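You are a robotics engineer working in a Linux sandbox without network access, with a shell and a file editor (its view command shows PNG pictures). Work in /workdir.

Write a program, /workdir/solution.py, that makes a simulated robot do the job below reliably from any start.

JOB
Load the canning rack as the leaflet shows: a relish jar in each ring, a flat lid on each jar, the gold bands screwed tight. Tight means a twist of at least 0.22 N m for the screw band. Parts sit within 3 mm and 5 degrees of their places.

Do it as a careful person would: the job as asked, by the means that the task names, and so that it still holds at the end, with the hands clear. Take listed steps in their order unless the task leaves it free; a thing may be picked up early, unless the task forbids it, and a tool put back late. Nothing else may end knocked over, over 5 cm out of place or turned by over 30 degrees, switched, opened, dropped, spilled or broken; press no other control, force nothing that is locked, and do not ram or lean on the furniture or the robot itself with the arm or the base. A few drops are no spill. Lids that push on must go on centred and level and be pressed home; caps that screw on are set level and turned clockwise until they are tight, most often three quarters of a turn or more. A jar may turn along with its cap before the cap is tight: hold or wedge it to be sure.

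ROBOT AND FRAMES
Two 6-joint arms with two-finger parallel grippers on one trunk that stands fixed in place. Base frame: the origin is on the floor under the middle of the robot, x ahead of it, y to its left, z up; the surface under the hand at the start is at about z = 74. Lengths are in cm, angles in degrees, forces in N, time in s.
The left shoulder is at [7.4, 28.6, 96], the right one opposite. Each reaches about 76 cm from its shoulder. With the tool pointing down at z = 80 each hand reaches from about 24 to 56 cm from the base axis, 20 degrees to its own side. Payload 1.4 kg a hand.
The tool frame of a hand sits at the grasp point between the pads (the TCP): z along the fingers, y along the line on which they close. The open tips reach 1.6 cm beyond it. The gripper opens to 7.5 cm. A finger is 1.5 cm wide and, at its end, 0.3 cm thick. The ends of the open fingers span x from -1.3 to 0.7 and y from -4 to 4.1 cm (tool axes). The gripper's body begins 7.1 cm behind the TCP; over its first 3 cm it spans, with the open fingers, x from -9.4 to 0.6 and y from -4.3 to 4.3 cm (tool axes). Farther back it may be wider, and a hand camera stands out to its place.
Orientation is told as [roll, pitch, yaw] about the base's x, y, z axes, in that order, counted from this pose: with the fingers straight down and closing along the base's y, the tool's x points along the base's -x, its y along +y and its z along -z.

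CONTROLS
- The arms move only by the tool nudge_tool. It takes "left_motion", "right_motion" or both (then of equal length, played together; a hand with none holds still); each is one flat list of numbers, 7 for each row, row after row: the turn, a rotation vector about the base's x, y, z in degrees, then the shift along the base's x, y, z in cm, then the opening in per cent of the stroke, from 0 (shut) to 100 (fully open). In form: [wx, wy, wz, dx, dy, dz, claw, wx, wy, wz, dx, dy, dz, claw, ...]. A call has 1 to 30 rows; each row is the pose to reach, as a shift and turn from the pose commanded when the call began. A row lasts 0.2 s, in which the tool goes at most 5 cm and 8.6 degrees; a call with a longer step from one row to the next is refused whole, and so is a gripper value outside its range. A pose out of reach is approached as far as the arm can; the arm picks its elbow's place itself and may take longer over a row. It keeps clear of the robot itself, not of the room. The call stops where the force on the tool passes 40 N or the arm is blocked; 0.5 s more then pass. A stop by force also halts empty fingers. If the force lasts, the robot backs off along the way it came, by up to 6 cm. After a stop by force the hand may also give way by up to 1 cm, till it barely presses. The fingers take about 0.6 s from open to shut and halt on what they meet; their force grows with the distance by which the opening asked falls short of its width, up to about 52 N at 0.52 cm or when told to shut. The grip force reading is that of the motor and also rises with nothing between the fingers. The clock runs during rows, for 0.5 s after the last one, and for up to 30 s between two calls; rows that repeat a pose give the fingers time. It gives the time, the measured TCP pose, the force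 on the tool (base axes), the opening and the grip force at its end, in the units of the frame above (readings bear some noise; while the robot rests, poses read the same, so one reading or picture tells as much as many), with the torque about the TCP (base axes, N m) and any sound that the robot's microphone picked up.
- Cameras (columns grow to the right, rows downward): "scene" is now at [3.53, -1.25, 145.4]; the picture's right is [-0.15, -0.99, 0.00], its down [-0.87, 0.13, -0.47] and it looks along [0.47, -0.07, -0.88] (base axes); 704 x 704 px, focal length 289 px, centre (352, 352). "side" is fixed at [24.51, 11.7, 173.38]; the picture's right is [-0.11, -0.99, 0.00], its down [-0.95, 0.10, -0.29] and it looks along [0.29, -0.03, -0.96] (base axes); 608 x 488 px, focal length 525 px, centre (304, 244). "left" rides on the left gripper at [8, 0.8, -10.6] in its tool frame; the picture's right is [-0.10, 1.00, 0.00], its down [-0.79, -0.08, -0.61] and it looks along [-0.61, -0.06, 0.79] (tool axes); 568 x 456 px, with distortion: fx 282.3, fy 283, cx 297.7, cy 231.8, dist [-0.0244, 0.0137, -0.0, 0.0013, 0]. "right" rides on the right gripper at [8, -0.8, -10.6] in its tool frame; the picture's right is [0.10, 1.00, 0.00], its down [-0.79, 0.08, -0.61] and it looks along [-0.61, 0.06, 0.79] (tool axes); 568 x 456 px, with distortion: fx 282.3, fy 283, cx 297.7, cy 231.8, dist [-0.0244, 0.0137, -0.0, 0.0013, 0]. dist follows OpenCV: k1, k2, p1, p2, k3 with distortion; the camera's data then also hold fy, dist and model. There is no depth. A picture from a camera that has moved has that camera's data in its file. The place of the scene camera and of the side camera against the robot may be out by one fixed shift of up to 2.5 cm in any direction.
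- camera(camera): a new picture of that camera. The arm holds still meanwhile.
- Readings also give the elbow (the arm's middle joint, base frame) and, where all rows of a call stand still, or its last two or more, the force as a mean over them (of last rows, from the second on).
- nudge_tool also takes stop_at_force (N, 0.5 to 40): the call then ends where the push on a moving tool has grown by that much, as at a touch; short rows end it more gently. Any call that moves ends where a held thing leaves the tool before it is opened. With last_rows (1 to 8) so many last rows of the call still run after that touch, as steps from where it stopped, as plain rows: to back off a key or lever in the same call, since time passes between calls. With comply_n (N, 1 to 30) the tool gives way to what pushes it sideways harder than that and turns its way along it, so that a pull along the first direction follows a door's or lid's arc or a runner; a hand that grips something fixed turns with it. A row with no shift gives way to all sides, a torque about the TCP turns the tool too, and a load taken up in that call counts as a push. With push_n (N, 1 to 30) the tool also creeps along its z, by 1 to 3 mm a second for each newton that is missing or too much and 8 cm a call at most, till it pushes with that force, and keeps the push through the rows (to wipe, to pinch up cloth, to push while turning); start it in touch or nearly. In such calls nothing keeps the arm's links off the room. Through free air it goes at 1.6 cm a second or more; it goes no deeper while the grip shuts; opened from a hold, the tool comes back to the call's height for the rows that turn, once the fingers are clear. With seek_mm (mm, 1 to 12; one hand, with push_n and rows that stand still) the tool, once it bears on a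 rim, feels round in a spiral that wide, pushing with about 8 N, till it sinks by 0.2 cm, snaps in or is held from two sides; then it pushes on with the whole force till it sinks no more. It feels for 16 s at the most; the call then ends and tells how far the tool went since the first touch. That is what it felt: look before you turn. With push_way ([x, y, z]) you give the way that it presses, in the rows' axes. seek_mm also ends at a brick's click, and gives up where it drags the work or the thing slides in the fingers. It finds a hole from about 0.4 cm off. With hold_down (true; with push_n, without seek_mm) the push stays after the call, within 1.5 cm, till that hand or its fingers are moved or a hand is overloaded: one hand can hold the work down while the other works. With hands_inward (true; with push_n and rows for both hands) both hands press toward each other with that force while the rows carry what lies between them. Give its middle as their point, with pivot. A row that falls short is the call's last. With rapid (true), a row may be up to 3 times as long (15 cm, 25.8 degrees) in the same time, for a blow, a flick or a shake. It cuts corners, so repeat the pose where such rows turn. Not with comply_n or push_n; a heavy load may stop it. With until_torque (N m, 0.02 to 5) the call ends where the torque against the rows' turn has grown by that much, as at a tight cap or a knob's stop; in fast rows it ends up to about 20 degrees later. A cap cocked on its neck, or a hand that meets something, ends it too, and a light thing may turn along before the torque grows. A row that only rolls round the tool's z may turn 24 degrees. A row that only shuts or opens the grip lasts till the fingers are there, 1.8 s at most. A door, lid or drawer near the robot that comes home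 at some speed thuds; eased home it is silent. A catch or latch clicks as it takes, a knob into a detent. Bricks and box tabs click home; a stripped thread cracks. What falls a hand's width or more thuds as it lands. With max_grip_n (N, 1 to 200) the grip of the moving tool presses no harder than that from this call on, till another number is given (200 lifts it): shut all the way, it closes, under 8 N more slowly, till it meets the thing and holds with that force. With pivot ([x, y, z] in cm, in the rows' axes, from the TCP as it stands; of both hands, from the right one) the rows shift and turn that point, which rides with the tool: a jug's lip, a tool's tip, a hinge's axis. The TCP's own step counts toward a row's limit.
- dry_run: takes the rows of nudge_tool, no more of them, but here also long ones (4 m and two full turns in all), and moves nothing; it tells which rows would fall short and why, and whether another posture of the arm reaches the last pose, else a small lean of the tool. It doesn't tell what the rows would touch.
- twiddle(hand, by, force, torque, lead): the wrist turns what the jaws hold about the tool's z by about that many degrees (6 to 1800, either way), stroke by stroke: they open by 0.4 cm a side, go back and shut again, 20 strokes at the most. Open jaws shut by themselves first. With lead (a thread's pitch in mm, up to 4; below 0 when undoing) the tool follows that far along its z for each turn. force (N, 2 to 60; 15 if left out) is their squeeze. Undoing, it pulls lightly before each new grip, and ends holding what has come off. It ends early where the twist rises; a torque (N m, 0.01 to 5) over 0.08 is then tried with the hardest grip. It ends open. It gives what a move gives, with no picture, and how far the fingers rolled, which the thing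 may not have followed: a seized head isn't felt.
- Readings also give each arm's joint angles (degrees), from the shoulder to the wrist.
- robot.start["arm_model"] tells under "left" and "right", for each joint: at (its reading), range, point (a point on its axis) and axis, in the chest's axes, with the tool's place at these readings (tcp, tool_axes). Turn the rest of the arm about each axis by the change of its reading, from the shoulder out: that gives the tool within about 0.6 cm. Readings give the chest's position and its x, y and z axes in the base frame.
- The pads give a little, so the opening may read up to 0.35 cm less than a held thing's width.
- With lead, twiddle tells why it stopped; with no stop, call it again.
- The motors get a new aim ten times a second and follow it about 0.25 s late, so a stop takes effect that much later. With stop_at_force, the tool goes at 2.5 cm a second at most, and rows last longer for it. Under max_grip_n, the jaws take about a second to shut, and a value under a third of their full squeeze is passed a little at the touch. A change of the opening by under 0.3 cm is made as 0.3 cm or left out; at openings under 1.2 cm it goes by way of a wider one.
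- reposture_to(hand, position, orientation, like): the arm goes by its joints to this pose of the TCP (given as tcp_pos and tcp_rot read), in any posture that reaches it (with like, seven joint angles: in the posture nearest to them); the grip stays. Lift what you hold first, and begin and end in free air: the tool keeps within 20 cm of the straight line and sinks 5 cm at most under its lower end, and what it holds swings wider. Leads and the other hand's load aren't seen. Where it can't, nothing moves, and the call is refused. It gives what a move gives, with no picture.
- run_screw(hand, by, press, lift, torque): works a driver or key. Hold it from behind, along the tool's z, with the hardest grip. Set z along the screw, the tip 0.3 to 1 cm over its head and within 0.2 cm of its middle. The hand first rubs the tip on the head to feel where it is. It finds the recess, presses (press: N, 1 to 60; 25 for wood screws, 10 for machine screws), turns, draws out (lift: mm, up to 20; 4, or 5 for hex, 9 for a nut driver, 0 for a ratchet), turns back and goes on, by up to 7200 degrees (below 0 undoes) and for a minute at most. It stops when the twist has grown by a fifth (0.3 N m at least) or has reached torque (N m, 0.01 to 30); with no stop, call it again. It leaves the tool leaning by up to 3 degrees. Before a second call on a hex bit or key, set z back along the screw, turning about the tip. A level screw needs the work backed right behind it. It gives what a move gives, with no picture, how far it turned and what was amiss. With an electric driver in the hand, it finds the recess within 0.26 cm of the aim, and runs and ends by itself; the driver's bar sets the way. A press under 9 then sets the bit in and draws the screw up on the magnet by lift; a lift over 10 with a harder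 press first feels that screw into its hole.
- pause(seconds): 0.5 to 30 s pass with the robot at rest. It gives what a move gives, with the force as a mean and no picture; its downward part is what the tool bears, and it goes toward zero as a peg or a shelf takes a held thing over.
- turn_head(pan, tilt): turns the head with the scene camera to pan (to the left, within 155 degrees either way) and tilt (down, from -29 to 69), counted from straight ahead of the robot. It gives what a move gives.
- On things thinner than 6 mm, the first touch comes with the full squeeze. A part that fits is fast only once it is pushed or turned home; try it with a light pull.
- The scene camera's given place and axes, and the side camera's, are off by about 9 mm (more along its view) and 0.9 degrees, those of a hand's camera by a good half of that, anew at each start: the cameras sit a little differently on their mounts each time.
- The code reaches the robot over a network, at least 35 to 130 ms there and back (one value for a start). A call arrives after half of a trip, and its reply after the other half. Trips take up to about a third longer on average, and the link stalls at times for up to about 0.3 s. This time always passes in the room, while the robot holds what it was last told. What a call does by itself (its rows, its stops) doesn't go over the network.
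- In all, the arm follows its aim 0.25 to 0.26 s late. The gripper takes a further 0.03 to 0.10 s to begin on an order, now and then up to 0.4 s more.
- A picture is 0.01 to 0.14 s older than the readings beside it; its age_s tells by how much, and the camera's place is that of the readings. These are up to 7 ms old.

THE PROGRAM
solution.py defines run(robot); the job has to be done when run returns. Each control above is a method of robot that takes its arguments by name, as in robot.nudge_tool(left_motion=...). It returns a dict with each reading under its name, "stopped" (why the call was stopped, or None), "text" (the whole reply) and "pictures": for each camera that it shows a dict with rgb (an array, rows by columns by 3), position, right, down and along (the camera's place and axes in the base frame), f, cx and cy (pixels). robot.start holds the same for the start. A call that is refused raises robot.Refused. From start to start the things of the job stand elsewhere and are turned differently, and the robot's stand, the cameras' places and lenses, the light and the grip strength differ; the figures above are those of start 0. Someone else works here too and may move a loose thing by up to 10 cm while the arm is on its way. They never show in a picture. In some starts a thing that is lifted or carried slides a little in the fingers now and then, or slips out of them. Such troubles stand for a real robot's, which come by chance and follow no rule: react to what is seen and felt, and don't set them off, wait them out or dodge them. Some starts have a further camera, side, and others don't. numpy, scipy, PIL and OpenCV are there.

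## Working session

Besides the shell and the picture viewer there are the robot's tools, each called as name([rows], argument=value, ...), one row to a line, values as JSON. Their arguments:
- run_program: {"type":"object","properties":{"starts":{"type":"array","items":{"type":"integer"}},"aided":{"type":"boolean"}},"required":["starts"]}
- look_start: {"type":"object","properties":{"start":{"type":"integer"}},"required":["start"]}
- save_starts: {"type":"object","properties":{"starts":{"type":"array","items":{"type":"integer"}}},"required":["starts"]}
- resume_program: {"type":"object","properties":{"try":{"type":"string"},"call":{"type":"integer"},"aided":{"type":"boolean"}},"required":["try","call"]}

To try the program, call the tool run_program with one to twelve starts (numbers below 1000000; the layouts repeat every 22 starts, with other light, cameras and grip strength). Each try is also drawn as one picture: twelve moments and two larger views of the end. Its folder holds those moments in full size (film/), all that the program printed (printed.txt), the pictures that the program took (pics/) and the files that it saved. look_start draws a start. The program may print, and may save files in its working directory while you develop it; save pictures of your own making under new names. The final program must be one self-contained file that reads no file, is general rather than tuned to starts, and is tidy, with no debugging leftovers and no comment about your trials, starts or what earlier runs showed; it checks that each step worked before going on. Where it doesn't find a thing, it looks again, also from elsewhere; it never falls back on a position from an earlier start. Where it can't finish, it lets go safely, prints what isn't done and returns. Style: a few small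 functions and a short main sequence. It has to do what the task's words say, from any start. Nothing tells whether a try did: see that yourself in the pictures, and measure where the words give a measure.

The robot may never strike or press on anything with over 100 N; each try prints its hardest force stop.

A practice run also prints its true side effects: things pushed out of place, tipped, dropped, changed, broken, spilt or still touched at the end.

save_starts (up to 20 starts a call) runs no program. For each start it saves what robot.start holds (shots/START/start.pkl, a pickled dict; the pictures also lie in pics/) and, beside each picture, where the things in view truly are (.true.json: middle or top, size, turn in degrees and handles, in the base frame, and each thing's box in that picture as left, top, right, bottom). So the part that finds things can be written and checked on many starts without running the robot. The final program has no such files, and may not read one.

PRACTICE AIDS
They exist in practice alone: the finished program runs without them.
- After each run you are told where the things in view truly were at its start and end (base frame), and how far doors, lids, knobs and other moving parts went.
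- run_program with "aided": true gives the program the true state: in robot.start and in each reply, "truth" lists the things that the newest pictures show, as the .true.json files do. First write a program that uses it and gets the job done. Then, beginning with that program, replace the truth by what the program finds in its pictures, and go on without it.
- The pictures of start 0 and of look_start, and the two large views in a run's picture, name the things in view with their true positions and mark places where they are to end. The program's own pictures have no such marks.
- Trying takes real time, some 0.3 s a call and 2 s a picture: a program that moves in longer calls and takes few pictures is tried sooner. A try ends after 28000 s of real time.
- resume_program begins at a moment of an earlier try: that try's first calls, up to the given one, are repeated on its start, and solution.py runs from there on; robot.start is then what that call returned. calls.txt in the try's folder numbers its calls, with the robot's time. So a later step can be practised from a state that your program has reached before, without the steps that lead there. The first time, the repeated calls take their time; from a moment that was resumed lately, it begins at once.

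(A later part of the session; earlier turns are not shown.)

run_program(starts=[233,234,237,238,240,241,242,243], aided=true)

```text
start 233: the program ran to its end; ended at 463 s after 203 calls; force stops 0; side effects: none; picture: runs/055_start233/film.png
truly, at the start (base frame, cm): canning rack middle [37.3, 7.5, 76.6], turned -3.0 degrees; relish jar middle [33.6, 42.1, 77.9], turned -47.0 degrees; flat lid middle [25.0, -11.2, 76.4], turned -97.0 degrees; relish jar middle [35.4, 26.9, 77.9], turned 15.0 degrees; flat lid middle [23.9, -19.7, 76.4], turned -97.0 degrees; relish jar middle [44.4, 25.9, 77.9], turned -9.0 degrees; flat lid middle [33.3, -12.2, 76.4], turned -97.0 degrees; relish jar middle [53.5, 30.3, 77.9], turned -89.0 degrees; flat lid middle [32.2, -20.7, 76.4], turned -97.0 degrees; screw band middle [46.7, -10.7, 74.7], turned -89.0 degrees; screw band middle [56.9, -3.9, 74.7], turned -152.0 degrees; screw band middle [62.7, -19.0, 74.7], turned 149.0 degrees; screw band middle [48.9, -21.2, 74.7], turned 138.0 degrees; peg board middle [28.6, -16.0, 75.1], turned -97.0 degrees; white pizza box lid flap middle [37.5, -31.9, 74.1], turned to 0.0 degrees (shut 90.0, open 0.0); white pizza box left lid wing middle [27.4, -42.2, 74.1], turned to 0.0 degrees (shut 90.0, open 0.0)
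truly, at the end (base frame, cm): canning rack middle [37.3, 7.5, 76.6], turned -3.0 degrees; relish jar middle [32.8, 12.8, 78.7], turned -171.0 degrees; flat lid middle [25.0, -11.2, 76.4], turned -97.0 degrees; relish jar middle [42.9, 1.6, 79.7], turned 21.0 degrees; flat lid middle [23.9, -19.7, 76.4], turned -97.0 degrees; relish jar middle [32.1, 3.0, 78.7], turned -54.0 degrees; flat lid middle [33.3, -12.2, 76.4], turned -97.0 degrees; relish jar middle [42.2, 12.0, 78.7], turned -106.0 degrees; flat lid middle [32.2, -20.7, 76.4], turned -97.0 degrees; screw band middle [46.7, -10.7, 74.7], turned -89.0 degrees; screw band middle [56.9, -3.9, 74.7], turned -152.0 degrees; screw band middle [62.7, -19.0, 74.7], turned 149.0 degrees; screw band middle [48.9, -21.2, 74.7], turned 138.0 degrees; white pizza box left lid wing middle [27.4, -42.2, 74.1], turned to 0.0 degrees (shut 90.0, open 0.0); white pizza box lid flap middle [37.5, -31.9, 74.1], turned to 0.0 degrees (shut 90.0, open 0.0); white pizza box lid middle [37.5, -42.5, 74.1], turned to 0.0 degrees (shut 90.0, open 0.0)
truly, parts that move: white pizza box lid flap turns from 90 (shut) to 0 (open) degrees: 0 at the start, 0 to 0 on the way, 0 at the end; white pizza box left lid wing turns from 90 (shut) to 0 (open) degrees: 0 at the start, 0 to 0 on the way, 0 at the end; white pizza box lid turns from 90 (shut) to 0 (open) degrees: 0 at the start, 0 to 0 on the way, 0 at the end

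start 234: the program ran to its end; ended at 780 s after 294 calls; force stops 0; side effects: none; picture: runs/055_start234/film.png
truly, at the start (base frame, cm): canning rack middle [53.3, 5.5, 76.6], turned -90.0 degrees; relish jar middle [32.0, 10.2, 77.9], turned 21.0 degrees; flat lid middle [28.7, -17.4, 76.4], turned -80.0 degrees; relish jar middle [36.6, 34.3, 77.9], turned 100.0 degrees; flat lid middle [30.2, -25.8, 76.4], turned -80.0 degrees; relish jar middle [50.9, 35.8, 77.9], turned -11.0 degrees; flat lid middle [37.0, -15.9, 76.4], turned -80.0 degrees; relish jar middle [54.3, 23.6, 77.9], turned 87.0 degrees; flat lid middle [38.5, -24.3, 76.4], turned -80.0 degrees; screw band middle [47.8, -11.2, 74.7], turned -97.0 degrees; screw band middle [34.9, -4.5, 74.7], turned 26.0 degrees; screw band middle [59.4, -30.3, 74.7], turned -46.0 degrees; screw band middle [49.3, -23.3, 74.7], turned -12.0 degrees; peg board middle [33.6, -20.8, 75.1], turned -80.0 degrees; white pizza box lid flap middle [42.5, -36.9, 74.1], turned to 0.0 degrees (shut 90.0, open 0.0); white pizza box left lid wing middle [32.4, -47.2, 74.1], turned to 0.0 degrees (shut 90.0, open 0.0)
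truly, at the end (base frame, cm): canning rack middle [49.0, 7.3, 76.6], turned -89.0 degrees; relish jar middle [54.0, 2.7, 78.7], turned -8.0 degrees; flat lid middle [28.7, -17.4, 76.4], turned -80.0 degrees; relish jar middle [54.9, 12.0, 79.7], turned 80.0 degrees; flat lid middle [30.2, -25.8, 76.4], turned -80.0 degrees; relish jar middle [50.9, 35.8, 77.9], turned -11.0 degrees; flat lid middle [37.0, -15.9, 76.4], turned -80.0 degrees; relish jar middle [54.3, 23.6, 77.9], turned 87.0 degrees; flat lid middle [38.5, -24.3, 76.4], turned -80.0 degrees; screw band middle [47.8, -11.2, 74.7], turned -97.0 degrees; screw band middle [34.9, -4.5, 74.7], turned 26.0 degrees; screw band middle [59.4, -30.3, 74.7], turned -46.0 degrees; screw band middle [49.3, -23.3, 74.7], turned -12.0 degrees; canning leaflet middle [77.4, 7.1, 87.3], turned -90.0 degrees; peg board middle [33.6, -20.8, 75.1], turned -80.0 degrees; white pizza box left lid wing middle [32.4, -47.2, 74.1], turned to 0.0 degrees (shut 90.0, open 0.0)
truly, parts that move: white pizza box lid flap turns from 90 (shut) to 0 (open) degrees: 0 at the start, 0 to 0 on the way, 0 at the end; white pizza box left lid wing turns from 90 (shut) to 0 (open) degrees: 0 at the start, 0 to 0 on the way, 0 at the end

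start 237: the program ran to its end; ended at 475 s after 202 calls; force stops 0; side effects: none; picture: runs/055_start237/film.png
truly, at the start (base frame, cm): canning rack middle [48.4, 1.1, 76.6], turned -135.0 degrees; relish jar middle [50.0, 24.1, 77.9], turned 87.0 degrees; flat lid middle [25.0, -4.1, 76.4], turned -135.0 degrees; relish jar middle [60.5, 27.9, 77.9], turned -68.0 degrees; flat lid middle [18.9, -10.2, 76.4], turned -135.0 degrees; relish jar middle [72.1, 3.7, 77.9], turned -169.0 degrees; flat lid middle [30.9, -10.1, 76.4], turned -135.0 degrees; relish jar middle [61.8, 14.7, 77.9], turned -38.0 degrees; flat lid middle [24.8, -16.2, 76.4], turned -135.0 degrees; screw band middle [34.6, -21.0, 74.7], turned -145.0 degrees; screw band middle [50.7, -20.3, 74.7], turned -9.0 degrees; screw band middle [44.0, -27.5, 74.7], turned -177.0 degrees; screw band middle [33.5, -32.3, 74.7], turned -33.0 degrees; peg board middle [24.9, -10.2, 75.1], turned -135.0 degrees; white pizza box lid flap middle [18.1, -27.9, 74.1], turned to 0.0 degrees (shut 90.0, open 0.0); white pizza box lid middle [10.6, -35.4, 74.1], turned to 0.0 degrees (shut 90.0, open 0.0)
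truly, at the end (base frame, cm): canning rack middle [49.0, 0.4, 76.6], turned -138.0 degrees; relish jar middle [55.8, -0.2, 78.7], turned 52.0 degrees; flat lid middle [25.0, -4.1, 76.4], turned -135.0 degrees; relish jar middle [48.5, -6.2, 78.7], turned -119.0 degrees; flat lid middle [18.9, -10.2, 76.4], turned -135.0 degrees; relish jar middle [42.4, 0.8, 78.7], turned -176.0 degrees; flat lid middle [30.9, -10.1, 76.4], turned -135.0 degrees; relish jar middle [49.4, 7.1, 78.7], turned -82.0 degrees; flat lid middle [24.8, -16.2, 76.4], turned -135.0 degrees; screw band middle [34.6, -21.0, 74.7], turned -145.0 degrees; screw band middle [50.7, -20.3, 74.7], turned -9.0 degrees; screw band middle [44.0, -27.5, 74.7], turned -177.0 degrees; screw band middle [33.5, -32.3, 74.7], turned -33.0 degrees; peg board middle [24.9, -10.2, 75.1], turned -135.0 degrees; white pizza box lid flap middle [18.1, -27.9, 74.1], turned to 0.0 degrees (shut 90.0, open 0.0); white pizza box right lid wing middle [17.9, -42.3, 74.1], turned to 0.0 degrees (shut 90.0, open 0.0)
truly, parts that move: white pizza box lid flap turns from 90 (shut) to 0 (open) degrees: 0 at the start, 0 to 0 on the way, 0 at the end; white pizza box lid turns from 90 (shut) to 0 (open) degrees: 0 at the start, 0 to 0 on the way, 0 at the end; white pizza box right lid wing turns from 90 (shut) to 0 (open) degrees: 0 at the start, 0 to 0 on the way, 0 at the end

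start 238: the program ran to its end; ended at 492 s after 204 calls; force stops 0; side effects: none; picture: runs/055_start238/film.png
truly, at the start (base frame, cm): canning rack middle [49.6, 16.7, 76.6], turned -87.0 degrees; relish jar middle [31.0, 26.5, 77.9], turned -123.0 degrees; flat lid middle [32.7, -19.9, 76.4], turned -79.0 degrees; relish jar middle [39.4, 36.8, 77.9], turned -6.0 degrees; flat lid middle [34.3, -28.3, 76.4], turned -79.0 degrees; relish jar middle [28.2, 13.7, 77.9], turned 64.0 degrees; flat lid middle [41.0, -18.3, 76.4], turned -79.0 degrees; relish jar middle [62.2, 36.1, 77.9], turned -139.0 degrees; flat lid middle [42.6, -26.7, 76.4], turned -79.0 degrees; screw band middle [59.1, -3.7, 74.7], turned -56.0 degrees; screw band middle [29.5, 1.9, 74.7], turned 51.0 degrees; screw band middle [63.2, -22.0, 74.7], turned -151.0 degrees; screw band middle [54.5, -23.9, 74.7], turned -3.0 degrees; peg board middle [37.7, -23.3, 75.1], turned -79.0 degrees; white pizza box lid flap middle [42.5, -36.9, 74.1], turned to 0.0 degrees (shut 90.0, open 0.0); white pizza box left lid wing middle [32.4, -47.2, 74.1], turned to 0.0 degrees (shut 90.0, open 0.0)
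truly, at the end (base frame, cm): canning rack middle [49.7, 16.7, 76.6], turned -87.0 degrees; relish jar middle [44.8, 21.0, 78.7], turned -128.0 degrees; flat lid middle [32.7, -19.9, 76.4], turned -79.0 degrees; relish jar middle [56.0, 12.2, 79.6], turned -52.0 degrees; flat lid middle [34.3, -28.3, 76.4], turned -79.0 degrees; relish jar middle [54.4, 21.6, 78.7], turned 83.0 degrees; flat lid middle [41.0, -18.3, 76.4], turned -79.0 degrees; relish jar middle [45.2, 11.4, 78.7], turned 179.0 degrees; flat lid middle [42.6, -26.7, 76.4], turned -79.0 degrees; screw band middle [59.1, -3.7, 74.7], turned -56.0 degrees; screw band middle [29.5, 1.9, 74.7], turned 51.0 degrees; screw band middle [63.2, -22.0, 74.7], turned -151.0 degrees; screw band middle [54.5, -23.9, 74.7], turned -3.0 degrees; white pizza box left lid wing middle [32.4, -47.2, 74.1], turned to 0.0 degrees (shut 90.0, open 0.0); peg board middle [37.7, -23.3, 75.1], turned -79.0 degrees; white pizza box lid flap middle [42.5, -36.9, 74.1], turned to 0.0 degrees (shut 90.0, open 0.0)
truly, parts that move: white pizza box lid flap turns from 90 (shut) to 0 (open) degrees: 0 at the start, 0 to 0 on the way, 0 at the end; white pizza box left lid wing turns from 90 (shut) to 0 (open) degrees: 0 at the start, 0 to 0 on the way, 0 at the end

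start 240: the program ran to its end; ended at 487 s after 204 calls; force stops 0; side effects: none; picture: runs/055_start240/film.png
truly, at the start (base frame, cm): canning rack middle [55.5, 8.1, 76.6], turned -135.0 degrees; relish jar middle [44.8, 19.9, 77.9], turned -127.0 degrees; flat lid middle [29.7, 2.0, 76.4], turned -113.0 degrees; relish jar middle [75.2, 15.7, 77.9], turned -52.0 degrees; flat lid middle [26.3, -5.9, 76.4], turned -113.0 degrees; relish jar middle [66.8, 27.6, 77.9], turned 75.0 degrees; flat lid middle [37.4, -1.3, 76.4], turned -113.0 degrees; relish jar middle [53.6, 30.1, 77.9], turned 58.0 degrees; flat lid middle [34.0, -9.2, 76.4], turned -113.0 degrees; screw band middle [68.8, -3.4, 74.7], turned 138.0 degrees; screw band middle [44.5, -33.6, 74.7], turned 39.0 degrees; screw band middle [52.7, -15.3, 74.7], turned -138.0 degrees; screw band middle [40.5, -18.2, 74.7], turned -42.0 degrees; peg board middle [31.8, -3.6, 75.1], turned -113.0 degrees; white pizza box lid flap middle [25.1, -20.8, 74.1], turned to 0.0 degrees (shut 90.0, open 0.0); white pizza box left lid wing middle [10.7, -21.0, 74.1], turned to 0.0 degrees (shut 90.0, open 0.0)
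truly, at the end (base frame, cm): canning rack middle [55.6, 8.1, 76.6], turned -135.0 degrees; relish jar middle [62.2, 8.2, 78.7], turned -104.0 degrees; flat lid middle [29.7, 2.0, 76.4], turned -113.0 degrees; relish jar middle [48.8, 8.0, 78.7], turned -59.0 degrees; flat lid middle [26.3, -5.9, 76.4], turned -113.0 degrees; relish jar middle [55.5, 14.7, 78.7], turned 61.0 degrees; flat lid middle [37.4, -1.3, 76.4], turned -113.0 degrees; relish jar middle [55.7, 1.2, 78.7], turned 32.0 degrees; flat lid middle [34.0, -9.2, 76.4], turned -113.0 degrees; screw band middle [68.8, -3.4, 74.7], turned 138.0 degrees; screw band middle [44.5, -33.6, 74.7], turned 39.0 degrees; screw band middle [52.7, -15.3, 74.7], turned -138.0 degrees; screw band middle [40.5, -18.2, 74.7], turned -42.0 degrees; peg board middle [31.8, -3.6, 75.1], turned -113.0 degrees; white pizza box right lid wing middle [25.0, -35.2, 74.1], turned to 0.0 degrees (shut 90.0, open 0.0); white pizza box lid middle [17.6, -28.3, 74.1], turned to 0.0 degrees (shut 90.0, open 0.0)
truly, parts that move: white pizza box lid flap turns from 90 (shut) to 0 (open) degrees: 0 at the start, 0 to 0 on the way, 0 at the end; white pizza box left lid wing turns from 90 (shut) to 0 (open) degrees: 0 at the start, 0 to 0 on the way, 0 at the end; white pizza box right lid wing turns from 90 (shut) to 0 (open) degrees: 0 at the start, 0 to 0 on the way, 0 at the end; white pizza box lid turns from 90 (shut) to 0 (open) degrees: 0 at the start, 0 to 0 on the way, 0 at the end; white pizza box right back ear turns from 90 (shut) to 0 (open) degrees: 0 at the start, 0 to 0 on the way, 0 at the end

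start 241: the program ran to its end; ended at 457 s after 199 calls; force stops 0; side effects: none; picture: runs/055_start241/film.png
truly, at the start (base frame, cm): canning rack middle [30.9, 18.3, 76.6], turned -9.0 degrees; relish jar middle [26.6, 48.9, 77.9], turned 133.0 degrees; flat lid middle [23.8, -1.2, 76.4], turned -87.0 degrees; relish jar middle [49.3, 52.7, 77.9], turned 11.0 degrees; flat lid middle [24.3, -9.7, 76.4], turned -87.0 degrees; relish jar middle [50.0, 41.9, 77.9], turned -26.0 degrees; flat lid middle [32.2, -0.7, 76.4], turned -87.0 degrees; relish jar middle [38.2, 53.8, 77.9], turned 62.0 degrees; flat lid middle [32.7, -9.2, 76.4], turned -87.0 degrees; screw band middle [50.4, 9.6, 74.7], turned -179.0 degrees; screw band middle [46.8, -2.1, 74.7], turned -65.0 degrees; screw band middle [46.0, -11.0, 74.7], turned 88.0 degrees; screw band middle [66.0, -2.7, 74.7], turned 15.0 degrees; peg board middle [28.3, -5.2, 75.1], turned -87.0 degrees; white pizza box lid flap middle [37.5, -21.9, 74.1], turned to 0.0 degrees (shut 90.0, open 0.0); white pizza box left lid wing middle [27.4, -32.2, 74.1], turned to 0.0 degrees (shut 90.0, open 0.0)
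truly, at the end (base frame, cm): canning rack middle [30.9, 18.3, 76.6], turned -9.0 degrees; relish jar middle [25.7, 14.4, 78.7], turned -27.0 degrees; flat lid middle [23.8, -1.2, 76.4], turned -87.0 degrees; relish jar middle [27.1, 23.7, 78.7], turned -153.0 degrees; flat lid middle [24.3, -9.7, 76.4], turned -87.0 degrees; relish jar middle [36.3, 22.2, 78.7], turned 17.0 degrees; flat lid middle [32.2, -0.7, 76.4], turned -87.0 degrees; relish jar middle [35.1, 12.7, 78.7], turned -115.0 degrees; flat lid middle [32.7, -9.2, 76.4], turned -87.0 degrees; screw band middle [50.4, 9.6, 74.7], turned -179.0 degrees; screw band middle [46.8, -2.1, 74.7], turned -65.0 degrees; screw band middle [46.0, -11.0, 74.7], turned 88.0 degrees; screw band middle [66.0, -2.7, 74.7], turned 15.0 degrees; peg board middle [28.3, -5.2, 75.1], turned -87.0 degrees; white pizza box left lid wing middle [27.4, -32.2, 74.1], turned to 0.0 degrees (shut 90.0, open 0.0); white pizza box left back ear middle [26.5, -43.6, 74.1], turned to 0.0 degrees (shut 90.0, open 0.0)
truly, parts that move: white pizza box lid flap turns from 90 (shut) to 0 (open) degrees: 0 at the start, 0 to 0 on the way, 0 at the end; white pizza box left lid wing turns from 90 (shut) to 0 (open) degrees: 0 at the start, 0 to 0 on the way, 0 at the end; white pizza box left back ear turns from 90 (shut) to 0 (open) degrees: 0 at the start, 0 to 0 on the way, 0 at the end; white pizza box lid turns from 90 (shut) to 0 (open) degrees: 0 at the start, 0 to 0 on the way, 0 at the end

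start 242: the program ran to its end; ended at 675 s after 296 calls; force stops 0; side effects: none; picture: runs/055_start242/film.png
truly, at the start (base frame, cm): canning rack middle [57.5, 0.4, 76.6], turned -138.0 degrees; relish jar middle [54.5, 22.4, 77.9], turned 130.0 degrees; flat lid middle [29.4, -5.8, 76.4], turned -131.0 degrees; relish jar middle [65.8, 25.9, 77.9], turned 83.0 degrees; flat lid middle [23.8, -12.3, 76.4], turned -131.0 degrees; relish jar middle [38.2, 7.5, 77.9], turned -98.0 degrees; flat lid middle [35.7, -11.3, 76.4], turned -131.0 degrees; relish jar middle [76.9, 13.0, 77.9], turned -154.0 degrees; flat lid middle [30.1, -17.8, 76.4], turned -131.0 degrees; screw band middle [48.0, -18.1, 74.7], turned 134.0 degrees; screw band middle [33.1, -27.4, 74.7], turned -138.0 degrees; screw band middle [55.4, -31.4, 74.7], turned -160.0 degrees; screw band middle [41.8, -33.6, 74.7], turned 142.0 degrees; peg board middle [29.7, -11.8, 75.1], turned -131.0 degrees; white pizza box lid flap middle [21.6, -31.4, 74.1], turned to 0.0 degrees (shut 90.0, open 0.0); white pizza box lid middle [14.1, -38.9, 74.1], turned to 0.0 degrees (shut 90.0, open 0.0)
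truly, at the end (base frame, cm): canning rack middle [56.2, 1.0, 76.6], turned -136.0 degrees; relish jar middle [56.5, 7.8, 78.7], turned 115.0 degrees; flat lid middle [29.2, -6.1, 76.4], turned -129.0 degrees; relish jar middle [56.2, -5.9, 78.7], turned 30.0 degrees; flat lid middle [23.6, -12.6, 76.4], turned -130.0 degrees; relish jar middle [62.8, 1.0, 78.7], turned -51.0 degrees; flat lid middle [35.6, -11.5, 76.4], turned -130.0 degrees; relish jar middle [49.6, 0.9, 78.7], turned -174.0 degrees; flat lid middle [30.1, -18.1, 76.4], turned -128.0 degrees; screw band middle [48.0, -18.1, 74.7], turned 134.0 degrees; screw band middle [33.1, -27.4, 74.7], turned -138.0 degrees; screw band middle [55.4, -31.4, 74.7], turned -160.0 degrees; screw band middle [41.8, -33.6, 74.7], turned 142.0 degrees; peg board middle [29.5, -12.2, 75.1], turned -129.0 degrees; white pizza box lid flap middle [21.6, -31.4, 74.1], turned to 0.0 degrees (shut 90.0, open 0.0); white pizza box lid middle [14.1, -38.9, 74.1], turned to 0.0 degrees (shut 90.0, open 0.0)
truly, parts that move: white pizza box lid flap turns from 90 (shut) to 0 (open) degrees: 0 at the start, 0 to 0 on the way, 0 at the end; white pizza box lid turns from 90 (shut) to 0 (open) degrees: 0 at the start, 0 to 0 on the way, 0 at the end; white pizza box right lid wing turns from 90 (shut) to 0 (open) degrees: 0 at the start, 0 to 0 on the way, 0 at the end; white pizza box left lid wing turns from 90 (shut) to 0 (open) degrees: 0 at the start, 0 to 0 on the way, 0 at the end

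start 243: the program ran to its end; ended at 482 s after 200 calls; force stops 0; side effects: none; picture: runs/055_start243/film.png
truly, at the start (base frame, cm): canning rack middle [39.0, 12.0, 76.6], turned -88.0 degrees; relish jar middle [42.5, 43.0, 77.9], turned 112.0 degrees; flat lid middle [25.9, -9.6, 76.4], turned -101.0 degrees; relish jar middle [54.9, 44.2, 77.9], turned -173.0 degrees; flat lid middle [24.3, -18.1, 76.4], turned -101.0 degrees; relish jar middle [32.6, 30.0, 77.9], turned 137.0 degrees; flat lid middle [34.1, -11.1, 76.4], turned -101.0 degrees; relish jar middle [53.8, 31.5, 77.9], turned 34.0 degrees; flat lid middle [32.5, -19.6, 76.4], turned -101.0 degrees; screw band middle [43.0, -9.0, 74.7], turned -90.0 degrees; screw band middle [46.6, -17.3, 74.7], turned -85.0 degrees; screw band middle [54.9, -6.8, 74.7], turned 86.0 degrees; screw band middle [63.6, -14.1, 74.7], turned 141.0 degrees; white pizza box lid middle [37.5, -42.5, 74.1], turned to 0.0 degrees (shut 90.0, open 0.0); white pizza box back wall middle [37.5, -53.6, 74.1], turned to -0.0 degrees (shut 90.0, open 0.0); white pizza box left lid wing middle [27.4, -42.2, 74.1], turned to 0.0 degrees (shut 90.0, open 0.0)
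truly, at the end (base frame, cm): canning rack middle [39.0, 11.9, 76.6], turned -89.0 degrees; relish jar middle [34.2, 6.9, 78.7], turned -15.0 degrees; flat lid middle [25.9, -9.6, 76.4], turned -101.0 degrees; relish jar middle [43.9, 16.6, 78.7], turned 22.0 degrees; flat lid middle [24.3, -18.1, 76.4], turned -101.0 degrees; relish jar middle [43.7, 7.1, 78.7], turned 141.0 degrees; flat lid middle [34.1, -11.1, 76.4], turned -101.0 degrees; relish jar middle [35.1, 16.1, 79.6], turned 22.0 degrees; flat lid middle [32.5, -19.6, 76.4], turned -101.0 degrees; screw band middle [43.0, -9.0, 74.7], turned -90.0 degrees; screw band middle [46.6, -17.3, 74.7], turned -85.0 degrees; screw band middle [54.9, -6.8, 74.7], turned 86.0 degrees; screw band middle [63.6, -14.1, 74.7], turned 141.0 degrees; canning leaflet middle [70.0, 16.9, 87.3], turned -89.0 degrees; white pizza box left lid wing middle [27.4, -42.2, 74.1], turned to 0.0 degrees (shut 90.0, open 0.0); white pizza box lid flap middle [37.5, -31.9, 74.1], turned to 0.0 degrees (shut 90.0, open 0.0)
truly, parts that move: white pizza box lid turns from 90 (shut) to 0 (open) degrees: 0 at the start, 0 to 0 on the way, 0 at the end; white pizza box back wall turns from 90 (shut) to 0 (open) degrees: -0 at the start, -0 to -0 on the way, -0 at the end; white pizza box left lid wing turns from 90 (shut) to 0 (open) degrees: 0 at the start, 0 to 0 on the way, 0 at the end; white pizza box lid flap turns from 90 (shut) to 0 (open) degrees: 0 at the start, 0 to 0 on the way, 0 at the end
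```

```bash
cd /workdir; for s in 233 234 237 238 240 241 242 243; do echo == $s; grep -a "DROP\|TROUBLE\|LEAN\|RIGHTED\|READ\|FALLEN.*array\|STOOD\|take_up\|LAY\|Error" runs/055_start$s/out.txt | grep -av "dropped" | sed -E 's/\(\[[^]]*\], 0, [-0-9.]*\),? ?//g; s/rack \[.*//; s/@.*load_next//' | cut -c1-130 | head -22; done
```

```text
== 233
40 DROP topple [ 0.32 -0.95  0.  ]
53 LEAN None []
53 READ 3 (0, None)  
77 DROP ring 3 [-1.21  1.13  0.  ]
89 LEAN None [([42.9, 1.6, 79.7], 48, 21.0), ]
89 READ 3 (1, None)  jar [ 1.08 -0.88  1.  ] y21 t48 
111 DROP ring 2 [-0.37 -1.7   0.  ]
123 LEAN [0.14 1.94 0.  ] [([42.9, 1.6, 79.7], 48, 21.0), ([32.4, 4.1, 79.6], 33, -45.0), ]
125  take_up r p20 h52 c0.0
131 TROUBLE the right arm stopped: stopped in row 7 (right hand): the held thing left the tool; the commanded pose is now the meas
141 LEAN [0.83 1.46 0.  ] [([42.9, 1.6, 79.7], 48, 21.0), ([32.7, 3.9, 79.6], 27, -47.0), ]
143  take_up r p20 h51 c0.0
149 TROUBLE the right arm stopped: stopped in row 7 (right hand): the held thing left the tool; the commanded pose is now the meas
159 LEAN None [([42.9, 1.6, 79.7], 48, 21.0), ]
159 READ 2 (1, None)  jar [-0.18  0.02  0.  ] y-54 t0 
== 234
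26 TROUBLE the rack has moved @ ['prepare', 'learn_arms']
63 DROP topple [0.71 0.7  0.  ]
76 LEAN None []
76 READ 2 (0, None)  
96 TROUBLE the jar is not where it was ', 'find_again']
123 TROUBLE the jar is not where it was ', 'find_again']
150 TROUBLE the jar is not where it was ', 'find_again']
177 TROUBLE the jar is not where it was ', 'find_again']
204 TROUBLE the jar is not where it was ', 'find_again']
237 DROP ring 2 [-1.31 -1.05  0.  ]
249 LEAN [1.51 0.85 0.  ] [([54.6, 3.1, 79.6], 43, -24.0), ]
250  take_up l p35 h-58 c1.1
255 TROUBLE the left arm stopped: stopped in row 5 (left hand): the held thing left the tool; the commanded pose is now the measur
265 LEAN None []
265 READ 2 (1, None)  jar [0.24 0.1  0.  ] y-8 t0 
291 DROP ring 3 [-0.64  0.57  0.  ]
== 237
40 DROP topple [-0.99  0.17  0.  ]
53 LEAN None []
53 READ 3 (0, None)  
77 DROP ring 3 [-0.51  0.95  0.  ]
89 LEAN [ 1.29 -1.36  0.  ] [([56.1, 0.1, 79.7], 46, 41.0), ]
91  take_up r p30 h30 c0.7
94 TROUBLE the right arm stopped: stopped in row 1 (right hand): the held thing left the tool; the commanded pose is now the measu
104 LEAN None []
104 READ 3 (1, None)  jar [ 0.05 -0.25  0.  ] y52 t0 
127 DROP ring 2 [0.32 1.35 0.  ]
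139 LEAN None []
139 READ 2 (1, None)  jar [-0.15  0.15  0.  ] y-119 t0 
== 238
34 TROUBLE the jar is not where it was ', 'find_again']
64 DROP topple [ 0.87 -0.5   0.  ]
77 LEAN None []
77 READ 2 (0, None)  
103 DROP ring 2 [-2.14 -0.05  0.  ]
115 LEAN None [([56.0, 12.2, 79.6], 46, -52.0), ]
115 READ 2 (1, None)  jar [1.28 0.02 0.9 ] y-52 t46 
135 TROUBLE the left arm stopped: stopped in row 9 (left hand): the held thing left the tool; the commanded pose is now the measur
145 LEAN None [([56.0, 12.2, 79.6], 46, -52.0), ]
145 READ 3 (0, None)  
== 240
40 DROP topple [ 0.15 -0.99  0.  ]
53 LEAN None []
53 READ 3 (0, None)  
78 DROP ring 3 [-0.19  0.7   0.  ]
90 LEAN None []
90 READ 3 (1, None)  jar [-0.16  0.1   0.  ] y-104 t0 
112 DROP ring 2 [0.93 0.61 0.  ]
124 LEAN None []
124 READ 2 (1, None)  jar [ 0.1  -0.14  0.  ] y32 t0 
157 TROUBLE the left arm stopped: stopped in row 6 (left hand): the held thing left the tool; the commanded pose is now the measur
== 241
58 DROP topple [-0.91  0.42  0.  ]
71 LEAN None []
71 READ 0 (0, None)  
95 DROP ring 0 [ 0.13 -1.12  0.  ]
107 LEAN None []
107 READ 0 (1, None)  jar [-0.07 -0.07  0.  ] y17 t0 
131 DROP ring 2 [ 1.58 -0.24  0.  ]
143 LEAN [-1.77 -0.06  0.  ] [([24.3, 14.2, 79.6], 32, -32.0), ]
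144  take_up l p14 h-31 c0.4
150 TROUBLE the left arm stopped: stopped in row 2 (left hand): the held thing left the tool; the commanded pose is now the measur
160 LEAN None []
160 READ 2 (1, None)  jar [0.27 0.07 0.  ] y-27 t0 
== 242
38 DROP topple [-0.77 -0.64  0.  ]
51 LEAN None [([37.1, -1.2, 77.0], 90, 141.0), ]
51 READ 3 (0, None)  
67 FALLEN [36.71 -0.23 73.99] (array([37.29, -1.51, 76.84]), 230, 90)
69 FALLEN [36.71 -0.23 73.99] (array([37.39, -1.73, 76.93]), 230, 90)
71  take_up l p-32 h220 c7.7
86  STOOD []
114 TROUBLE the jar is not where it should be ', 'seat_jar', 'bring_over', 'find_load', 'refit']
117 TROUBLE the left arm stopped: out of reach @ ['recover', 'clear_hands', 'hop', 'send']
131 LEAN None []
131 READ 3 (0, None)  
157 DROP ring 3 [-0.88  0.92  0.  ]
169 LEAN [ 1.24 -1.79  0.  ] [([65.2, -1.2, 79.6], 34, -49.0), ]
171  take_up l p58 h-49 c6.8
181  RIGHTED [([63.8, 0.1, 79.6], 32, -49.0), ]
188 LEAN [ 1.23 -1.67  0.  ] [([63.8, 0.1, 79.6], 32, -49.0), ]
189  take_up l p53 h-58 c7.5
200  RIGHTED []
205 LEAN None []
205 READ 3 (1, None)  jar [-0.16  0.12  0.  ] y-51 t0 
== 243
37 DROP topple [1.   0.09 0.  ]
50 LEAN None []
50 READ 2 (0, None)  
75 DROP ring 2 [-0.7  -0.15  0.  ]
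87 LEAN None []
87 READ 2 (1, None)  jar [-0.16 -0.1   0.  ] y141 t0 
112 DROP ring 0 [-1.26  0.3   0.  ]
124 LEAN None [([35.4, 16.3, 79.7], 42, 20.0)]
124 READ 0 (1, None)  jar [ 1.26 -0.3   1.  ] y20 t42 
158 TROUBLE the rack is not where it should be ', 'seat_jar', 'seat_jar', 'bring_over']
178 LEAN None [([35.4, 16.3, 79.7], 42, 20.0)]
178 READ 3 (0, None)  
```

```bash
cd /workdir; f(){ awk -v a=$2 -v b=$3 '$1+0>=a && $1+0<=b' runs/055_start$1/out.txt | grep -av "rings\|sight\|STEP\|leant\|joints" | cut -c1-150 | head -$4; }; echo 240; f 240 147 170 14; echo 234; f 234 77 123 24; echo 242; f 242 86 131 22
```

```text
240
148  SEATED  jar [-0.1  -0.16  0.  ] y61 t0 rack [55.6  8.1] -135
148 NEXT jar [74.94 16.26 74.  ] l p58 h-21 c2.8 ring 1
151  note#42  j(75,17)0.9 [1, 4, 4]
151  plan l p58 h-21 c2.8 -> None
153    fit#43 jar moved [ 0.06 -0.31  0.  ] s0.49 err [-0.11  0.56 -0.01] t0
155    shut w5.77 trim[0. 0. 0.]
156  SETDOWN [58. 25. 74.] -5.492324557127438
157    !! stopped in row 6 (left hand): the held thing left the tool; the commanded pose is now the measured one stopped in row 6 (left hand): the hel
157 TROUBLE the left arm stopped: stopped in row 6 (left hand): the held thing left the tool; the commanded pose is now the measured one @ ['work', 'l
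159    lag [ 0.86 -0.13  1.7 ] jar {}
166  note#45  j(73,17)0.2 l(33,-9)0.9 l(37,-1)0.6 l(29,3)0.8 l(26,-5)1.0 b(39,-18)1.2 b(43,-33)1.5 b(52,-15)1.0 b(68,-3)0.7 [1, 4, 4]
169 FALLEN [72.5  16.51 74.  ] None
169  note#46  j(73,17)0.6 [1, 4, 4]
169 RECOVERED [1, 0, 1, 1]
234
78  note#28  j(29,14)1.1 j(52,36)0.6 j(55,24)0.8 j(37,34)0.6 l(32,-25)1.5 l(38,-15)1.4 l(40,-24)1.5 l(30,-17)1.4 b(36,-4)1.1 b(49,-11)1.1 b(50,-23)1.3
81 FALLEN [28.77 13.68 74.  ] None
81  note#29  j(29,14)1.0 j(34,2)12.7 [4, 4, 4]
84 FALLEN [51.53 35.92 74.  ] None
84  note#30  j(55,24)1.3 j(52,36)1.1 [4, 4, 4]
87 FALLEN [55.03 23.99 74.  ] None
87  note#31  j(56,24)1.3 j(52,36)1.2 [4, 4, 4]
90 FALLEN [37.19 34.24 74.  ] None
90  note#32  j(52,36)1.1 j(38,35)1.1 [4, 4, 4]
90 RECOVERED [0, 0, 0, 0]
90 NEXT jar [33.79  2.49 74.  ] r p30 h49 c0.5 ring 2
94  note#33  j(29,13)1.1 b(36,-4)1.2 [4, 4, 4]
96  note#34  j(29,14)1.2 b(36,-4)1.4 [4, 4, 4]
96 TROUBLE the jar is not where it was @ ['work', 'load_next', 'load_next', 'find_again']
105  note#36  j(29,14)1.1 j(52,36)0.6 j(55,24)0.7 j(37,34)0.8 l(32,-25)1.5 l(40,-24)1.5 l(38,-15)1.4 l(30,-17)1.4 b(36,-4)1.0 b(49,-11)1.1 b(50,-23)1.
108 FALLEN [28.76 13.68 74.  ] None
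108  note#37  j(29,14)1.0 j(34,3)12.6 [4, 4, 4]
111 FALLEN [51.53 35.91 74.  ] None
111  note#38  j(56,24)1.3 j(52,36)1.1 [4, 4, 4]
114 FALLEN [54.93 23.93 74.  ] None
114  note#39  j(56,24)1.3 j(52,36)1.2 [4, 4, 4]
117 FALLEN [37.36 34.48 74.  ] None
117  note#40  j(52,36)1.0 j(38,34)1.0 [4, 4, 4]
117 RECOVERED [0, 0, 0, 0]
242
86  STOOD [([54.5, 22.4, 77.9], 0, 130.0), ([65.8, 25.9, 77.9], 0, 83.0), ([41.5, -5.3, 77.9], 0, -54.0), ([76.9, 13.0, 77.9], 0, -154.0)]
90 FALLEN [42. -5. 74.] None
90  note#24  j(42,-6)0.4 [4, 4, 4]
94 FALLEN [65.34 24.73 74.  ] None
94  note#25  j(66,25)1.0 j(55,22)0.8 [4, 4, 4]
97 FALLEN [54.31 21.05 74.  ] None
97  note#26  j(55,22)0.9 [4, 4, 4]
100 FALLEN [77.04 11.7  74.  ] None
100  note#27  j(75,12)1.8 j(69,26)3.6 [4, 4, 4]
100 RECOVERED [0, 0, 0, 0]
100 NEXT jar [55.02 21.69 74.  ] l p45 h-10 c1.2 ring 3
103  note#28  j(55,22)0.8 [4, 4, 4]
103  plan l p45 h-9 c1.2 -> l p45 h-28 c6.8
105    fit#29 jar moved [ 0.04  0.02 -0.15] s0.50 err [ 0.6  -0.5  -0.16] t0
108    shut w5.8 trim[0.12 0.04 0.03]
109    lag [ 1.27 -0.24  1.52] jar {'speed': 5}
114 TROUBLE the jar is not where it should be @ ['work', 'load_next', 'load_next', 'seat_jar', 'bring_over', 'find_load', 'refit']
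117    !! None left hand out of reach, approached as far as the arm can: row 1 (row 1: the arm is stretched; short by 0.8 cm and 0.0 degrees)
117 TROUBLE the left arm stopped: out of reach @ ['recover', 'clear_hands', 'hop', 'send']
119    lag [ 0.97 -0.4   2.81] jar {}
120    !! None left hand out of reach, approached as far as the arm can: row 1 (row 1: the arm is stretched; short by 3.7 cm and 0.0 degrees)
120  SETDOWN [56. 17. 74.] -14.574216198038739
```

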